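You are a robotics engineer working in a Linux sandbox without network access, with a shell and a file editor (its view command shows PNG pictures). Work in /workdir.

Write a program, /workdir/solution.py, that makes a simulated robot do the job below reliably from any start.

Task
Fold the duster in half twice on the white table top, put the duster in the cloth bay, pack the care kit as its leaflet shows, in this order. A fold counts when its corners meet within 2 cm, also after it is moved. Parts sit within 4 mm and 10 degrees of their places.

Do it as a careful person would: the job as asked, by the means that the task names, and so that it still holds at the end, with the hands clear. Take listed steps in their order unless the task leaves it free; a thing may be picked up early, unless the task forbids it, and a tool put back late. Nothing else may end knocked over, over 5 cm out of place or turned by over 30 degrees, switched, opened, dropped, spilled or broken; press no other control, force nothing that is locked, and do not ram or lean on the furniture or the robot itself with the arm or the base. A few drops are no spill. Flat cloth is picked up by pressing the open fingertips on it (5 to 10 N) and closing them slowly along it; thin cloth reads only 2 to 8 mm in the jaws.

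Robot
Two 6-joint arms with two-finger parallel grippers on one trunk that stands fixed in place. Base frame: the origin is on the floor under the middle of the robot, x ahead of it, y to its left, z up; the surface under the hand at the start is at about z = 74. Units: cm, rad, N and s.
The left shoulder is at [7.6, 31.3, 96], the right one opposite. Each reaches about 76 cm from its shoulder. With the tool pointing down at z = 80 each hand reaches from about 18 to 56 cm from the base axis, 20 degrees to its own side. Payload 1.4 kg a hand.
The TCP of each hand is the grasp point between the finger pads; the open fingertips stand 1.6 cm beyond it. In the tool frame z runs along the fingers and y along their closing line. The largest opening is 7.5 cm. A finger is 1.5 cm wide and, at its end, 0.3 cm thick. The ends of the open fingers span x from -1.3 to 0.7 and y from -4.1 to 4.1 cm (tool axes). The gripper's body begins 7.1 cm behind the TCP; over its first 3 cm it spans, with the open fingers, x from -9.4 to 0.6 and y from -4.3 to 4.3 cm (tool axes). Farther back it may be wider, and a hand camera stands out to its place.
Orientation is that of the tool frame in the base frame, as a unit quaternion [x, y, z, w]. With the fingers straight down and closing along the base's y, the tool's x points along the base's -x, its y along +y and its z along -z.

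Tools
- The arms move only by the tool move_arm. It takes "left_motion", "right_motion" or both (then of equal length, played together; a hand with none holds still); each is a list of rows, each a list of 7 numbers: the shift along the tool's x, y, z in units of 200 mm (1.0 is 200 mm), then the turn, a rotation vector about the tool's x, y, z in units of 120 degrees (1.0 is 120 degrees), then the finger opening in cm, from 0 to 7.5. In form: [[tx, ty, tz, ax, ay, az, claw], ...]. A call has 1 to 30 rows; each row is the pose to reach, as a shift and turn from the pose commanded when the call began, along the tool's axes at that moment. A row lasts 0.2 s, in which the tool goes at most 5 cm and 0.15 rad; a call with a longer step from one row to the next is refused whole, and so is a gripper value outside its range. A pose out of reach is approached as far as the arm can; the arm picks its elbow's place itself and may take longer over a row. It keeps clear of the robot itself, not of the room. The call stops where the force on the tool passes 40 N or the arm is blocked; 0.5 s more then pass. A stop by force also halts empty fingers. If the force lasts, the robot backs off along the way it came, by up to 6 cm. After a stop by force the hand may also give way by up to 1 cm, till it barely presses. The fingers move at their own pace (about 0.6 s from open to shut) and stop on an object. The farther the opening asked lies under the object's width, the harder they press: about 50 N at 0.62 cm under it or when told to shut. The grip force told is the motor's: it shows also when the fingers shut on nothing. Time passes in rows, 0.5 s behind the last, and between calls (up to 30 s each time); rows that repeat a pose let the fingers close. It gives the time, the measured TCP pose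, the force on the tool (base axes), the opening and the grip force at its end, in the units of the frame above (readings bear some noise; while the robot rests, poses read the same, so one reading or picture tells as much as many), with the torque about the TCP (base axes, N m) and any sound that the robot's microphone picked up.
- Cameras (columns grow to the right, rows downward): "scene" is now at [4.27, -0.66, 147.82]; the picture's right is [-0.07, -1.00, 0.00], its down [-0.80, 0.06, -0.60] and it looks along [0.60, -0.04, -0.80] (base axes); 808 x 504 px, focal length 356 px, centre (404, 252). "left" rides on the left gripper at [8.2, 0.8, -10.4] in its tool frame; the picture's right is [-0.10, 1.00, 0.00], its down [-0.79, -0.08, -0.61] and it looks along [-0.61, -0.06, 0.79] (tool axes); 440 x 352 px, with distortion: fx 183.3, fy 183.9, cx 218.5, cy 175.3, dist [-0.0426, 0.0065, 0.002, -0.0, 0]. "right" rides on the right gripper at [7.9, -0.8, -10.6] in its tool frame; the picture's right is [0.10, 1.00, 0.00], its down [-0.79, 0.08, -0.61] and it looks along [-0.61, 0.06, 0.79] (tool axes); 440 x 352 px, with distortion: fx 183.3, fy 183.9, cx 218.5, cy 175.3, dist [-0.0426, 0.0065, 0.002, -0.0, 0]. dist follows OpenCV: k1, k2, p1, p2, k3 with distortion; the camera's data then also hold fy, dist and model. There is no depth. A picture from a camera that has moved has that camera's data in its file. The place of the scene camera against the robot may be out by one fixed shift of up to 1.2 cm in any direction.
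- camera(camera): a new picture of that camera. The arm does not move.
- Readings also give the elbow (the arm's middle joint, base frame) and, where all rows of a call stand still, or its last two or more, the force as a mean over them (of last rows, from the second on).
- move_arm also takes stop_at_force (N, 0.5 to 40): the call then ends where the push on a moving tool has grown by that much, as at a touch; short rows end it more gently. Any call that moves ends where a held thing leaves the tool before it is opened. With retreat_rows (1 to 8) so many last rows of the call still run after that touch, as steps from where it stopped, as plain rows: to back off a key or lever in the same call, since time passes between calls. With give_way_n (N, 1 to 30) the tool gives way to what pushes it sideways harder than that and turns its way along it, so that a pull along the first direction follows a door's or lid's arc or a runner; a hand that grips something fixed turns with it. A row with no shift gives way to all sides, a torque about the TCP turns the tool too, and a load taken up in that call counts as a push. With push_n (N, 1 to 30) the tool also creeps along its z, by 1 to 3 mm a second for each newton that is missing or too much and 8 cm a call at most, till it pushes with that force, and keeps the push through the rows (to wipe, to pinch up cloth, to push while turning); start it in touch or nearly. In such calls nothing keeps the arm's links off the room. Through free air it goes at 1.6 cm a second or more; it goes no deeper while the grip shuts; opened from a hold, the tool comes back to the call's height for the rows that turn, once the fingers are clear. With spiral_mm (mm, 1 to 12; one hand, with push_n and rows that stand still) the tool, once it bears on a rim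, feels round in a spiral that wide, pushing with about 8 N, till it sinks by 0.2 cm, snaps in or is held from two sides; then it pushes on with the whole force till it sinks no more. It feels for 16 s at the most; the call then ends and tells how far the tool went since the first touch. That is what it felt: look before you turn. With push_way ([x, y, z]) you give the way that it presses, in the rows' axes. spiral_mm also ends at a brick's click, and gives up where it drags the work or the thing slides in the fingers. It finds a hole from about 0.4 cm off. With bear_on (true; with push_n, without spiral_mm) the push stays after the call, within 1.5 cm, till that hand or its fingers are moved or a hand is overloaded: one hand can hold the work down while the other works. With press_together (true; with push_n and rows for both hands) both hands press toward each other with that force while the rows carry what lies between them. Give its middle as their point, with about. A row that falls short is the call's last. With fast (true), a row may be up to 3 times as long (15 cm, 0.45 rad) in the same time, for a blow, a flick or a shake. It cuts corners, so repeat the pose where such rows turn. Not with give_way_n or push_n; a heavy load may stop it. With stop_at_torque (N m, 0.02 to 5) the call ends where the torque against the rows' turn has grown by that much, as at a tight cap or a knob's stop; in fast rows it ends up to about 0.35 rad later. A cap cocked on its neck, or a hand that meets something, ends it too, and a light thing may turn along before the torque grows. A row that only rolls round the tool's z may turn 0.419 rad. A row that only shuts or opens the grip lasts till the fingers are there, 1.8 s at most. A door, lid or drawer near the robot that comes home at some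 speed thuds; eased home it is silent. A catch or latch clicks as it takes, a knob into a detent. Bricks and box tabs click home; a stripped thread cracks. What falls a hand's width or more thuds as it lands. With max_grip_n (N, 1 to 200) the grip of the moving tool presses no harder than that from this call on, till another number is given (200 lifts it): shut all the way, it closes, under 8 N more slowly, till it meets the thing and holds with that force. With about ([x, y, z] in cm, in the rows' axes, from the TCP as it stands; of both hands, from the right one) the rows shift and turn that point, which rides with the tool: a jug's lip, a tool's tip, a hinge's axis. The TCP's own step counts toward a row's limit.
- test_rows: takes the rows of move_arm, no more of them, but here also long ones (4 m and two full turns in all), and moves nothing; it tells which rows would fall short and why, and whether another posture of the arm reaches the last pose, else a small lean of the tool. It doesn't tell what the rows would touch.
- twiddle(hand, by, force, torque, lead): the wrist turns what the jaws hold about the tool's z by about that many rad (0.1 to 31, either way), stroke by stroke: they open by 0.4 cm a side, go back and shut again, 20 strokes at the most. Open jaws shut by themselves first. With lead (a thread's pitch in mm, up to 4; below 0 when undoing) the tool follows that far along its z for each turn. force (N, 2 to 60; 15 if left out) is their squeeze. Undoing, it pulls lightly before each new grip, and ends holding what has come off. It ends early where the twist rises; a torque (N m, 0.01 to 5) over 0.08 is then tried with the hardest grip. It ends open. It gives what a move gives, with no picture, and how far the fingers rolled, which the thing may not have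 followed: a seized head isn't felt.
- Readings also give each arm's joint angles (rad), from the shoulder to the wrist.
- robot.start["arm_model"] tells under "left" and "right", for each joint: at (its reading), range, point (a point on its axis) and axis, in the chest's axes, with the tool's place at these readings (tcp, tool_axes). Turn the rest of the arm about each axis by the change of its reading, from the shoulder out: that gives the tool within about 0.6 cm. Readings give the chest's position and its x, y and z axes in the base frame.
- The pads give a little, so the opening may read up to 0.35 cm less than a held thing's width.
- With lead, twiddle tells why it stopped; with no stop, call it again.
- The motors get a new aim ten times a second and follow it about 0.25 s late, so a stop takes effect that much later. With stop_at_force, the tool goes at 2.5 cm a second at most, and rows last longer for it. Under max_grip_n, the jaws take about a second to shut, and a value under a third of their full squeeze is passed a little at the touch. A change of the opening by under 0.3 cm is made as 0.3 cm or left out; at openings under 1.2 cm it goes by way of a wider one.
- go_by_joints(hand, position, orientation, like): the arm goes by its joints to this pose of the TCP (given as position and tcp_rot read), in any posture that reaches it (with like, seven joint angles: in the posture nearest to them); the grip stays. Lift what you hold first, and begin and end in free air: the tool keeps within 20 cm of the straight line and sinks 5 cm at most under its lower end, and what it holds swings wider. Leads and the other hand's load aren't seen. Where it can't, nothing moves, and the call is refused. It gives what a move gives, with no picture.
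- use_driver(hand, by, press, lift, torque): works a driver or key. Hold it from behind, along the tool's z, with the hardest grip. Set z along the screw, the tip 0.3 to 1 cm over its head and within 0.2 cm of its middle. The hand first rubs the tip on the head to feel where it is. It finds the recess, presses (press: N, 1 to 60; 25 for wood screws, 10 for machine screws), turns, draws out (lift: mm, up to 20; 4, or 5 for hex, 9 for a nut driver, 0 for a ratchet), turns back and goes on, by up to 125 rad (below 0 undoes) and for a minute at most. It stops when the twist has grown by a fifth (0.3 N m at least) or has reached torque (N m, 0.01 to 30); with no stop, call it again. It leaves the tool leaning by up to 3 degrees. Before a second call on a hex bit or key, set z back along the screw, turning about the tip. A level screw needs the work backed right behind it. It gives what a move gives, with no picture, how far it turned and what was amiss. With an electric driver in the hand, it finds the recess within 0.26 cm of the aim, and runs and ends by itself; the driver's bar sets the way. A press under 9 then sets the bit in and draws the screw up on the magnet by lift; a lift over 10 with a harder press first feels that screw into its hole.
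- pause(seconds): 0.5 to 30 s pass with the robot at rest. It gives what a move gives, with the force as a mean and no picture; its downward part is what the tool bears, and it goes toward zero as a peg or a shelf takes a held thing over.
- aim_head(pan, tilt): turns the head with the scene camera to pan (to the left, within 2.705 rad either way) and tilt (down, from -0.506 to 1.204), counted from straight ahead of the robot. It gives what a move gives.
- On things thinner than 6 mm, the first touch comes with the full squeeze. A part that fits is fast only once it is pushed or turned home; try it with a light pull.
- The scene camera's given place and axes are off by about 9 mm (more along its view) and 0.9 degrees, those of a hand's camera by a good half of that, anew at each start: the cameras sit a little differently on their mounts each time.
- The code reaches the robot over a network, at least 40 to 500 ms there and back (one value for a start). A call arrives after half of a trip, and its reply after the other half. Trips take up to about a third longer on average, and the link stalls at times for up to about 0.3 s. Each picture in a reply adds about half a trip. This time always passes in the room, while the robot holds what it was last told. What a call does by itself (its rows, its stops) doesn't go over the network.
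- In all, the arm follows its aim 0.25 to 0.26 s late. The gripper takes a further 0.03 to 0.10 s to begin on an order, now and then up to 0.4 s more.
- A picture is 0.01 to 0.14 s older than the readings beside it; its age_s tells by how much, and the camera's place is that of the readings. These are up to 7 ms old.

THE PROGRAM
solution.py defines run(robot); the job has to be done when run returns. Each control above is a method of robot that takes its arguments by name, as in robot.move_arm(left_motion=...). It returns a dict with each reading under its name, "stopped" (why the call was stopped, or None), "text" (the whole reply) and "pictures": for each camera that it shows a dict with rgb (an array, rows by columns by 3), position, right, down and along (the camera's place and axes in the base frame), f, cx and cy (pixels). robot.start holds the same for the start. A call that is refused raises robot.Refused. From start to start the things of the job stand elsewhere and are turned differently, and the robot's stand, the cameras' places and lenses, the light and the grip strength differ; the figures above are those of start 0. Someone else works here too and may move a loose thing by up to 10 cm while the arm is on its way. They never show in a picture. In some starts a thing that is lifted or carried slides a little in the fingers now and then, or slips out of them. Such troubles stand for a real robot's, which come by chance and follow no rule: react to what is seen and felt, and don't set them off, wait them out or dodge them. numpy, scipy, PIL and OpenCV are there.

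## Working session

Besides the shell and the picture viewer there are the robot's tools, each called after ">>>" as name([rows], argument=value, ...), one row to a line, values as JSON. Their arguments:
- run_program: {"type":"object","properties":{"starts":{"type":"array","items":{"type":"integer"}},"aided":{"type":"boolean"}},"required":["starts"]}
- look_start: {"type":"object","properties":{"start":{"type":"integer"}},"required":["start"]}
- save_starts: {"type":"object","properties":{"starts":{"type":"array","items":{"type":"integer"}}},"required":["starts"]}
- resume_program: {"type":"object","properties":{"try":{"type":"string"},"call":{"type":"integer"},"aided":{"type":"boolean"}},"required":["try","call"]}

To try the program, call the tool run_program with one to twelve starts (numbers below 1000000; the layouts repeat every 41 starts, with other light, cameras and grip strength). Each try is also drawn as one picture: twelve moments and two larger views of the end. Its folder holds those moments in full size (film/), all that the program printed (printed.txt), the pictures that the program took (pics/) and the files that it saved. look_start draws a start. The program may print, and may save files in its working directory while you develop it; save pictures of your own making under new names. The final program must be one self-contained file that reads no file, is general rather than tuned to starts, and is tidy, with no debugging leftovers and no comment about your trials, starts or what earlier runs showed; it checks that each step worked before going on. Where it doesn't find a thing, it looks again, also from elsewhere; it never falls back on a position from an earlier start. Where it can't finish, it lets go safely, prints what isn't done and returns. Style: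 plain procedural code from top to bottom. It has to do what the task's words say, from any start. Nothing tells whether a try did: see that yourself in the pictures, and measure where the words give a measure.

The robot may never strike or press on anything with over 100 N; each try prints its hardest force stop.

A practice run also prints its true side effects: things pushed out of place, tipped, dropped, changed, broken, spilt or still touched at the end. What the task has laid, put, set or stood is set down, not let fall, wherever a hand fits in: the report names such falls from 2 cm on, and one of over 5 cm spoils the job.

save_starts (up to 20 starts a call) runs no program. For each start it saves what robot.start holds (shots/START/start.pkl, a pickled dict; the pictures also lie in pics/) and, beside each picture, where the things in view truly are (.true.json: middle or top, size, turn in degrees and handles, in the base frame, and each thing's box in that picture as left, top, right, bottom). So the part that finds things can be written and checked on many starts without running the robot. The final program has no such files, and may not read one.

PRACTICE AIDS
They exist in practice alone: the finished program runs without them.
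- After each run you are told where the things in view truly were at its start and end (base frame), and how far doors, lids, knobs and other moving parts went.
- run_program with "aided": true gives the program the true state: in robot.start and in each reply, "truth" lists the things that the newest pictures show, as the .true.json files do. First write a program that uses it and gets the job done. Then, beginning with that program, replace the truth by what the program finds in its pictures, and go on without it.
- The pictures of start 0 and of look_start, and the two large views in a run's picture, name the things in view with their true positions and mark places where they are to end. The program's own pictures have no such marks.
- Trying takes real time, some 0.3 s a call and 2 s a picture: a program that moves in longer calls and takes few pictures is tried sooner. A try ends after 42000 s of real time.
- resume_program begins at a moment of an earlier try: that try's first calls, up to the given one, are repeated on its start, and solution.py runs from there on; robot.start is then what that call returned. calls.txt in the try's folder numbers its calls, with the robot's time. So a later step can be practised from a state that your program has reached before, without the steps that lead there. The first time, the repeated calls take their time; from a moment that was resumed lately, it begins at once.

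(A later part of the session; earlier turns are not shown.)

View /tmp/m.png

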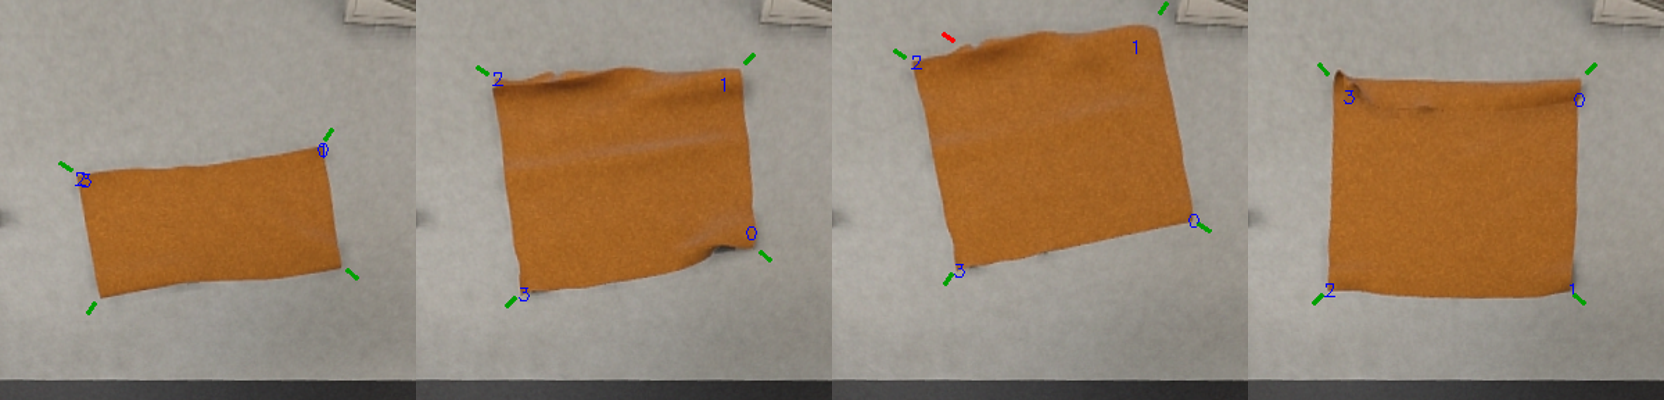

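```bash
cd /workdir/dev; sed -n 69,145p d_parts.py | grep -v "# DEV"; sed -n 262,381p d_parts.py | grep -v "# DEV"; sed -n 415,726p d_parts.py | grep -v "# DEV"
```

```text
def search_part(name, views, near=None, stands=False):
    """Looks for the part in these pictures wherever nothing else is known to be. Gives its support and pose."""
    spots = table_spots(0.5, 1.5)
    if near is not None:
        spots = spots[np.linalg.norm(spots - near[:2], axis=1) < 6]
    places = np.column_stack([spots, np.full(len(spots), TABLE_Z + 1)])
    things = obstacles((name, "duster", "plate", "caddy", "bay"))
    free = np.min([distances(places, thing) - 2 * (key == "leaflet") for key, thing in things.items()], 0) > 0.3
    x, y, _ = ((places - S["caddy"][0]) @ S["caddy"][1]).T
    on_caddy = (np.abs(x) < CADDY_HALF[0]) & (np.abs(y) < CADDY_HALF[1])
    levels = [(TABLE_Z, ~on_caddy)]
    if not stands:
        levels += [(TABLE_Z + FOAM_Z, on_caddy & (x < BAY_X - BAY_HALF)), (TABLE_Z + 0.9, on_caddy & (x > BAY_X - BAY_HALF))]
    found = [(0.0, None)]
    for level, there in levels:
        for fallen in (False,) if stands else (False, True):
            if (free & there).any():
                score, pose = find_part(name, views, spots[free & there], level, fallen)
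                found.append((score - 0.04 * fallen - 0.1 * (level > TABLE_Z), pose))
    return max(found, key=lambda pair: pair[0])


def overviews(spot, hand=None):
    """Two pictures of the spot by a hand's camera, from well above everything and from either side."""
    hand, views = hand or ("left" if spot[1] > -5 else "right"), []
    park(other_hand(hand))
    for side in (-0.4, 0.4):
        reach = np.clip(norm(spot[:2] - BASE[hand][:2]) - 4, 24, 42)
        p = at(BASE[hand][:2] + reach * heading(bearing(hand, spot) - side / 2), 93.0)
        p[0] = max(p[0], 27.0)
        here = S["aim"][hand]
        travel({hand: [with_room(hand, raised(here, max(0.0, 93 - here[0][2]))),
                       (p, tool(bearing(hand, spot) + side, 0.1 if reach > 30 else -0.1))]})
        views.append(look(hand))
    return views


def locate(name):
    """Finds a part that is not where it was thought to be: from the head, then from close by with a hand's camera."""
    last = S["parts"].pop(name, None)
    park("left", "right")
    views = [look("scene")]
    middle = at(S["table"] + [-10, 25], TABLE_Z)
    spots = [None, S.pop("lost at", middle if last is None else last[0]), middle, middle - [0, 35, 0],
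             middle + [-14, 12, 0], S["caddy"][0], middle + [22, 10, 0]]
    for spot in spots:
        if spot is not None:
            views += overviews(spot)
        score, pose = search_part(name, views)
        if score > 0.25:
            close = overviews(pose[0])
            score, pose = search_part(name, views[:1] + close, pose[0])
            if score > 0.42:
                S["parts"][name] = pose
                return
            views += close
    raise Failed(f"the part '{name}' is not to be found")


def check_parts():
    """Looks whether the loose parts still stand where they were, and finds those again that have been moved."""
    view = look("scene")
    for name, (p, R) in list(S["parts"].items()):
        places = np.column_stack([grid(p[:2] - 1.2, p[:2] + 1.2, 0.3), np.full(81, p[2])])
        score = float(support(PARTS[name], [view], places, R).max())
        before, at_the_time = S["shown"].get(name, (0.0, p))
        S["shown"][name] = (score, p)
        if name not in S["packed"] and score < 0.4 * before and norm(p - at_the_time) < 0.5:
            del S["shown"][name]
            locate(name)


# ---------------------------------------------------------------- planning a part's move

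# The light wax sticks are carried with the fingers told to close by only this much more.
def settle(hand, goal, step=2.0):
    """Moves to goal and takes up once what the soft joints leave between the command and the pose."""
    whole = straight(hand, *goal, step=step)
    behind = goal[0] - S["pose"][hand][0]
    if whole and 0.12 < norm(behind) < 1.0:
        whole = straight(hand, goal[0] + behind, goal[1])
    return whole


def closer_look(name, view, pose, radius):
    """The part's pose in a hand's picture if it still rests the same way near pose, or is hidden there; else None."""
    shape = PARTS[name]
    if behind_plate(view["tool"], pose[0]):
        return pose
    turns = [0.0] if shape["round"] and is_upright(pose) else np.arange(-0.3, 0.31, 0.15)
    spots, turns = grid(pose[0][:2] - radius, pose[0][:2] + radius, 0.2), [rot([0, 0, turn]) @ pose[1] for turn in turns]
    score, found = best_pose(shape, [unhidden(view, name, pose[0])], spots, pose[0][2], turns, shaded=True)
    return found if score > SEEN else pose if score > 0.15 and radius < 1 else None


def take(plan):
    """Grips the part as planned. Gives its pose in the tool's frame, or None if it was not there or not gripped."""
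    hand, name, grasp, pose = plan["hand"], plan["name"], plan["grasp"], plan["start"]
    S["grip"][hand] = min(plan["width"] + 2.0, OPEN)
    top = placed(PARTS[name]["edges"][0], pose)[:, 2].max()
    above = top + 1.0 - placed(finger_points(2, 1), tool_on(pose, grasp))[:, 2].min()
    if not go_over(hand, raised(tool_on(pose, grasp), above)):
        return None
    for radius, height in ((1.6, above), (0.6, 0.0)):
        seen = closer_look(name, look(hand), pose, radius)
        if seen is None:
            straight(hand, *raised(S["aim"][hand], above - height))
            return None
        pose = S["parts"][name] = seen
        goal = tool_on(pose, grasp)
        if height and norm(goal[0][:2] - S["pose"][hand][0][:2]) > 0.3:
            straight(hand, *raised(goal, height))
        if (height or norm(goal[0] - S["pose"][hand][0]) > 0.15) and not settle(hand, goal):
            straight(hand, *raised(S["aim"][hand], above))
            return None
    set_grip([hand], [plan["width"] + 0.8, plan["width"] + 0.3, 0.0, 0.0])
    if not holds(plan):
        let_go_of(plan)
        return None
    if name in STICKS:
        S["grip"][hand] = gap(hand) - GENTLY
    view = look(hand)
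    return in_hand(plan, view, centred(name, chain(inverse(view["tool"]), pose)))


def centred(name, held):
    """The part's pose in the tool's frame once the pads have centred and squared it."""
    p, R = held
    closing = R[1] * [1, 1, 0] if PARTS[name]["round"] else np.round(R[1])
    return p * [1, 0, 1], rot(np.cross(R @ unit(closing), [0, 1, 0])) @ R


def is_loaded(hand):
    return gap(hand) > S["grip"][hand] + 0.07 and S["last"][hand + "_gripper_force"] > 6


def holds(plan):
    return is_loaded(plan["hand"]) and abs(gap(plan["hand"]) - plan["width"]) < 0.7


def let_go_of(plan, by=1.6):
    """Opens the fingers and lifts them clear of the part."""
    hand = plan["hand"]
    set_grip([hand], [min(plan["width"] + extra, OPEN) for extra in (0.3, by, by)])
    travel({hand: [raised(S["aim"][hand], 4.0 if plan["name"] != "bottle" else 8.0)]}, step=2.0)


def in_hand(plan, view, held):
    """The part's pose in the tool's frame as this picture shows it; it can slide or swing between the pads."""
    shape, down = PARTS[plan["name"]], -view["tool"][1][2] * [1, 0, 1]
    views = [dict(unhidden(view, plan["name"], placed(held[0], view["tool"])), pose=S["fix"][plan["hand"]]["mount"])]
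    slides = np.array([down * slide + [x, 0, 0] for x, slide in grid((-0.15, -1.2), (0.15, 1.8), 0.15)])
    best = (float(support(shape, views, held[0][None], held[1], shaded=True)[0]) + 0.08, held)
    for swing in (0.0, -0.06, 0.06, -0.13, 0.13, -0.22, 0.22):
        p, R = chain((TIP / 2, rot([0, swing, 0])), (held[0] - TIP / 2, held[1]))
        scores = support(shape, views, p + slides, R, shaded=True) - 0.1 * np.linalg.norm(slides, axis=1)
        p, R = fit_pose(shape, views, (p + slides[scores.argmax()], R), [0.06, 0.02, 0.1, 0, 0.02, 0.005], (2, 1.5))
        score = support(shape, views, p[None], R, shaded=True)[0] - 0.12 * norm(p - held[0]) - 0.6 * abs(swing)
        best = max(best, (float(score), (p, R)), key=lambda pair: pair[0])
    return best[1]


def carry(plan, held, goal):
    """Carries the part till it is at the pose goal. Tells whether it is still in the hand."""
    hand, name = plan["hand"], plan["name"]
    S["parts"].pop(name, None)
    load = placed(PARTS[name]["edges"][0][::4], held)
    for _ in range(2):
        if go_over(hand, chain(goal, inverse(held)), load) and holds(plan):
            return True
        if not holds(plan):
            break
    S["lost at"] = S["pose"][hand][0]
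    return False


def stand(plan, held):
    """Carries the part to its goal on the table and sets it down."""
    hand, name, goal = plan["hand"], plan["name"], plan["goal"]
    if not carry(plan, held, raised(goal, 2.0)):
        return False
    held = in_hand(plan, look(hand), held)
    travel({hand: [chain(raised(goal, height), inverse(held)) for height in (1.0, 0.4, 0.0, -0.3)]}, step=1.0)
    if chain(S["pose"][hand], held)[0][2] > goal[0][2] + 1.8:
        return False
    S["parts"][name] = (at(chain(S["pose"][hand], held)[0], goal[0][2]), goal[1])
    let_go_of(plan)
    return True


def pocket_pose(name):
    x, y = ROUND_POCKETS[name][:2] if name in ROUND_POCKETS else (FRONT_ROW_X, S["stick pockets"].get(name, 0.0))
    seat = np.array([x, y, FLOOR_Z + PARTS[name]["size"][2] / 2])
    return chain(S["caddy"], (seat, rot([0, 0, math.pi / 2])))


def pocket_goals(name):
    """The part's poses in its pocket; for want of room it may be let go to slide down the last bit by itself."""
    return [(0.5 * short, raised(pose, short)) for pose in variants(name, pocket_pose(name))
            for short in ((0.0, LAST_BIT) if name in STICKS else (0.0,))]


def pockets_in_reach(shift):
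    """Whether, with the caddy shifted so, the right hand could set each part in next to the earlier ones."""
    actual = {key: S[key] for key in ("caddy", "parts")}
    S.update(caddy=(S["caddy"][0] + at(shift, 0), S["caddy"][1]), parts={})
    for name in PARTS:
        grasps = (grasp_of(name, pitch, crosswise) for pitch in np.radians(POCKET_PITCHES)
                  for crosswise in ((0, 1) if name == "cork" else (0,)))
        if not any(easiest("right", pocket_goals(name), grasp, width + 0.8, obstacles()) for grasp, width in grasps):
            break
        S["parts"][name] = pocket_pose(name)
    all_in = len(S["parts"]) == len(PARTS)
    S.update(actual)
    return all_in


def locate_caddy():
    """Finds the caddy anew; the packed parts have gone along with it."""
    park("right")
    views = [look("scene")]
    score, pose = find_caddy(views)
    if score < SEEN or norm(pose[0] - S["caddy"][0]) > 0.5:
        spot = (S["caddy"] if score < SEEN else pose)[0]
        score, pose = find_caddy(views + overviews(spot, "right"))
        if score < SEEN:
            raise Failed("the caddy is not to be found")
        S["caddy"] = pose
        S["parts"].update({name: pocket_pose(name) for name in S["packed"]})


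def push_caddy(wall, towards, yaw, pitch, distance):
    """Pushes on a point of the caddy's wall with both open fingertips; wall, towards and yaw are in its frame."""
    R, way = S["caddy"][1] @ tool(yaw, pitch), S["caddy"][1] @ at(heading(towards), 0)
    fingers = finger_points(OPEN, 1)[:16] @ R.T
    touch = placed(at(wall, 1.4), S["caddy"]) - way * (fingers @ way).max() - UP * fingers[:, 2].min()
    S["grip"]["right"] = OPEN
    if go_over("right", (touch - 1.2 * way + UP * 4, R)):
        straight("right", touch - 1.2 * way, step=1.5)
        straight("right", touch + way * distance, step=0.6)
        behind = float((S["aim"]["right"][0] - S["pose"]["right"][0]) @ way)
        straight("right", touch + way * (distance + min(behind + 0.2, 2.2)), step=0.4, rest=1)
        straight("right", S["pose"]["right"][0] - 1.3 * way, step=1.0)
    locate_caddy()


def slide_caddy_sideways(y):
    for _ in range(3):
        by = y - S["caddy"][0][1]
        if abs(by) > 1.2:
            side = math.copysign(1, by)
            push_caddy((0, -side * CADDY_HALF[1]), side * math.pi / 2, -math.pi / 2, 0.0 if by > 0 else 0.6, abs(by))


def bring_pockets_in_reach():
    """Where the front pockets lie too close to the robot, pushes the empty caddy a little way off."""
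    shifts = [(0, 0), (1.5, 0), (3, 0)] + [(3, -aside) for aside in (2.5, 5, 7.5, 10, 12.5)]
    ahead, aside = next((shift for shift in shifts if pockets_in_reach(np.array(shift) - [0.7, 0])), shifts[-1])
    slide_caddy_sideways(S["caddy"][0][1] + aside)
    if ahead:
        push_caddy((BAY_X + BAY_HALF, 0), 0.0, 0.0, 0.6, ahead)


def read_labels():
    """Which stick belongs in which pocket: the leaflet's order, unless the labels in front of the pockets differ."""
    spots = placed(np.array([[LABEL_X, y, FOAM_Z] for y in STICK_POCKETS_Y]), S["caddy"])
    votes = 0.2 * np.eye(4)
    for view in overviews(spots.mean(0), "right"):
        pixels = project(view, spots)
        votes += [sample(likeness(view, stick), pixels) * sample(view["free"], pixels, 0) for stick in STICKS]
    S["stick pockets"] = {STICKS[i]: STICK_POCKETS_Y[j] for i, j in zip(*linear_sum_assignment(-votes))}


def leaving_out(view, clouds):
    """The same picture without what these clouds of points cover."""
    covered = np.zeros_like(view["free"])
    for points in clouds:
        ahead = points[(points - view["pose"][0]) @ view["pose"][1][:, 2] > 1.0]
        if len(ahead):
            cv2.fillPoly(covered, [cv2.convexHull(np.int32(project(view, ahead) + 0.5))], 1)
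    return dict(view, free=view["free"] * (1 - cv2.dilate(covered, np.ones((7, 7), np.uint8))))


def above_foam(name):
    return upper_part(PARTS[name], FOAM_Z - FLOOR_Z - PARTS[name]["size"][2] / 2 - 0.1)


def packed_clouds():
    return [placed(above_foam(name)["edges"][0], S["parts"][name]) for name in S["packed"]]


def unhidden(view, name, point):
    """The same picture without the other parts that stand nearer to the camera than this one, which is at point."""
    eye = view["pose"][0][:2]
    loose = [placed(PARTS[other]["edges"][0], pose) for other, pose in S["parts"].items()
             if other not in (name, *S["packed"])]
    return leaving_out(view, [cloud for cloud in packed_clouds() + loose
                              if norm(cloud.mean(0)[:2] - eye) < norm(point[:2] - eye) - 1])


def caddy_from(view):
    """The caddy's pose as this close picture shows it, or None if it is no longer there."""
    def support_of(pose):
        return support(CADDY, [view], pose[0][None], pose[1], shaded=True)[0] * (norm(rotvec(pose[1] @ R.T)) < 0.1)

    p, R = S["caddy"]
    places = np.array([p + at(shift, 0) for shift in grid((-1.6, -1.6), (1.6, 1.6), 0.2)])
    likely = places[np.argsort(-support(CADDY, [view], places, R, shaded=True))[:4]]
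    pose = max((fit_pose(CADDY, [view], (place, R), [0.5, 0.5, 0.01, 0.002, 0.002, 0.015], (4, 2, 1.5))
                for place in (p, *likely)), key=support_of)
    return pose if support_of(pose) > 0.25 else None


def height_in_pocket(name, view):
    """How far above its seat the picture shows the part in its pocket, or None if it is not there."""
    view = unhidden(view, name, pocket_pose(name)[0])
    p, R = chain(caddy_from(leaving_out(view, packed_clouds())) or S["caddy"], chain(inverse(S["caddy"]), pocket_pose(name)))
    heights = np.arange(-0.3, 3.0, 0.15)
    scores = np.max([support(above_foam(name), [view], p + [x, y, 0] + heights[:, None] * UP, R, shaded=True)
                     for x, y in grid((-0.1, -0.1), (0.1, 0.1), 0.1)], 0) - 0.05 * np.maximum(heights - 0.3, 0)
    beside = p + [at(shift, FOAM_Z - FLOOR_Z) for shift in grid((-1.8, -1.8), (1.8, 1.8), 0.15)]
    on_foam = support(PARTS[name], [view], beside, R, shaded=True).max()
    return heights[scores.argmax()] if scores.max() > max(0.15, on_foam - 0.1) else None


# The way of a part's lowest corner into the pocket's corner: two shifts, the height over the foam, the share of tilt.
ENTRY = [(-0.25, -0.25, height, 1) for height in (0.75, 0.35, 0.05, -0.25, -0.43)]
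ENTRY += [(0.0, -0.25, -0.47, 1), (0.3, -0.25, -0.47, 1), (0.6, -0.2, -0.47, 1), (0.45, 0.1, -0.52, 1),
          (0.35, 0.4, -0.52, 1), (0.3, 0.65, -0.58, 1), (0.3, 0.45, -0.75, 0.9), (0.3, 0.3, -0.95, 0.7),
          (0.2, 0.2, -1.2, 0.45), (0.1, 0.1, -1.4, 0.2), (0, 0, -1.6, 0), (0, 0, -1.6, 0)]
# Where a part does not go in, it is tried this far aside.
ASIDE = [(-0.3, 0.0), (0.3, 0.0), (0.0, -0.3), (0.0, 0.3)]


def entry_way(name, goal, lean):
    """The part's poses on the way into the pocket: tilted towards lean, its low corner is guided by the walls."""
    size = PARTS[name]["size"]
    corner = at(lean * size[:2] * (0.35 if PARTS[name]["round"] else 0.5), -size[2] / 2)
    tilt = np.cross(UP, at(lean * np.maximum(0.28 / size[:2], 0.05), 0))
    return [chain(goal, (corner + at(lean * [a, b], FOAM_Z - FLOOR_Z + height) - rot(tilt * share) @ corner,
                         rot(tilt * share))) for a, b, height, share in ENTRY]


def leans_for(plan, held, goal):
    """The sides towards which the hand has room to tilt the part, the best first."""
    hand, things, ranked = plan["hand"], obstacles((plan["name"],)), []
    for lean in np.array([(1, 1), (-1, -1), (1, -1), (-1, 1)]):
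        way = [chain(pose, inverse(held)) for pose in entry_way(plan["name"], goal, lean)[::3]]
        room = min(clearance(placed(hand_points(plan["width"]), pose), things) for pose in way)
        if room > 0.2 and min(margin(hand, *pose) for pose in way) > 0.02 and accepted({hand: way[1:4]}):
            ranked.append((-min(room, 1.0), len(ranked), lean))
    return [lean for _, _, lean in sorted(ranked)] or [np.zeros(2)]


def line_up(plan, held, seat, lean):
    """Brings the part to the start of its way in by the hand's camera. Gives the tool's way and the part's hold."""
    hand, name = plan["hand"], plan["name"]
    held = in_hand(plan, look(hand), held)
    for _ in range(4):
        view = look(hand)
        caddy = caddy_from(leaving_out(view, packed_clouds() + [placed(PARTS[name]["edges"][0], chain(view["tool"], held))]))
        if caddy is None:
            return None, held
        way = [chain(pose, inverse(held)) for pose in entry_way(name, chain(caddy, seat), lean)]
        off = np.append(way[0][0] - view["tool"][0], rotvec(way[0][1] @ view["tool"][1].T))
        if norm(off[:3] * [1, 1, 0.5]) < 0.18 and norm(off[3:]) < 0.025:
            break
        straight(hand, *nudged(S["aim"][hand], off))
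    return way, held


def insert(plan, held):
    """Carries the part over its pocket and sets it in. Tells whether it is in; if not, it may still be held."""
    hand, name, depth = plan["hand"], plan["name"], FOAM_Z - FLOOR_Z
    goal = (pocket_pose(name)[0], plan["goal"][1])
    seat, rest = chain(inverse(S["caddy"]), goal), LAST_BIT - (plan["goal"][0] - goal[0])[2]
    if not carry(plan, held, raised(goal, depth + 1.6)):
        return False
    for lean, shift in zip(4 * leans_for(plan, held, goal), [(0, 0), (0, 0), *S["dice"].permutation(ASIDE)[:2]]):
        way, held = line_up(plan, held, (seat[0] + at(shift, 0), seat[1]), lean)
        if way is None:
            break
        lag = 0.5 * (S["aim"][hand][0] - S["pose"][hand][0])
        play([{hand: (p + lag, R, 0.0)} for p, R in way[1:]], stop_at_force=14)
        above = S["pose"][hand][0][2] - way[-1][0][2]
        if not holds(plan):
            S["lost at"] = S["pose"][hand][0]
            break
        if above < 0.7:
            if rest > 0.5:
                straight(hand, way[-1][0] + lag - UP * (rest + 0.45), way[-1][1], step=0.5, rest=1, stop_at_force=14)
            let_go_of(plan, 0.9)
            return True
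        if above > 2.4:
            held = (held[0] - S["pose"][hand][1][2] * (above - 1.8), held[1])
        straight(hand, *raised(S["pose"][hand], 1.8))
    return False


def lower_load(hand):
    """Lowers whatever the hand holds till it rests, and lets go."""
    straight(hand, at(S["aim"][hand][0], TABLE_Z + 3), step=0.3, stop_at_force=7)
    set_grip([hand], [min(gap(hand) + extra, OPEN) for extra in (0.5, 1, 1.5, 2.5, 2.5)])
    straight(hand, *raised(S["aim"][hand], 8.0))


def put_back(plan, held):
    """After a move that has gone wrong: stands the part on free table if it is still in the fingers, even if it has
    slipped in them, and makes sure where it is."""
    hand, name = plan["hand"], plan["name"]
    if held and is_loaded(hand):
        goals = standing_places(name, hand, plan["start"][0][:2], lambda spots: spots[:, 1] > S["caddy"][0][1] + 19)
        goal = (easiest(hand, goals, plan["grasp"], plan["width"] + 0.8, obstacles((name,))) or (0, plan["start"]))[1]
        straight(hand, *raised(S["aim"][hand], 3.0))
        if holds(plan) and stand(dict(plan, goal=goal), held):
            return
        if is_loaded(hand):
            dangling = np.array([[x, y, z] for x in (-3, 3) for y in (-3, 3) for z in (0, -5, -11)]) @ S["aim"][hand][1]
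            go_over(hand, raised(tool_on(goal, plan["grasp"]), 7.0), dangling)
            lower_load(hand)
    locate(name)


def handy(spots):
    """Which of these spots the right hand reaches with its fingers straight down."""
    return (np.linalg.norm(spots - BASE["right"][:2], axis=1) < 46) & (spots[:, 1] > S["caddy"][0][1])


def is_seated(name):
    """Looks whether the part sits all the way down in its pocket, and notes where it is."""
    heights = [height_in_pocket(name, look("right"))]
    if heights[0] is None or heights[0] > 0.65:
        heights += [height_in_pocket(name, view) for view in overviews(pocket_pose(name)[0], "right")]
    heights = [height for height in heights if height is not None]
    if not heights:
        locate(name)
        return False
    height = np.median(heights)
    S["parts"][name] = raised(pocket_pose(name), height * (height > 0.65))
    return height <= 0.65


def pack(name):
    """Gets the part into its pocket; the left hand first passes it over where the right one cannot reach it."""
    relay, stuck = np.array([max(30.0, S["table"][0] - 27), -8.0]), 0
    for _ in range(10):
        park(*SIDE)
        locate_caddy()
        check_parts()
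        if name not in S["parts"]:
            locate(name)
        plan = plan_move("right", name, pocket_goals(name), POCKET_PITCHES)
        if plan is None:
            hands = ("left", "right") if S["parts"][name][0][1] > 3 else ("right", "left")
            if not any(shift_part(hand, name, relay - [0, 8 * (hand == "right")], handy, stuck > 0) for hand in hands):
                stuck += 1
                if stuck > 2:
                    raise Failed("no hand can take it where it is")
                locate(name)
            continue
        held = take(plan)
        if insert(plan, held) if held else norm((plan["start"][0] - pocket_pose(name)[0])[:2]) < 1:
            if is_seated(name):
                S["packed"].append(name)
                return
        else:
            put_back(plan, held)
    raise Failed("it is not in its pocket")


def survey_things(views):
    """Finds the caddy, the table and the parts in the survey's pictures."""
    views = [studied(view) for view in views]
    score, S["caddy"] = find_caddy([view for view in views if view["name"] != "left"])
    if score < SEEN:
        raise Failed("the caddy is not to be found")
    S.update(table=find_table(views[0]), parts={}, packed=[], shown={}, duster=None)
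    S["stick pockets"] = dict(zip(STICKS, STICK_POCKETS_Y))
    for name in PARTS:
        score, pose = search_part(name, [view for view in views if view["name"] != "right"], stands=True)
        if score > SEEN:
            S["parts"][name] = pose
        if score < 0.45:
            attempt(f"finding the part '{name}'", locate, name)
```

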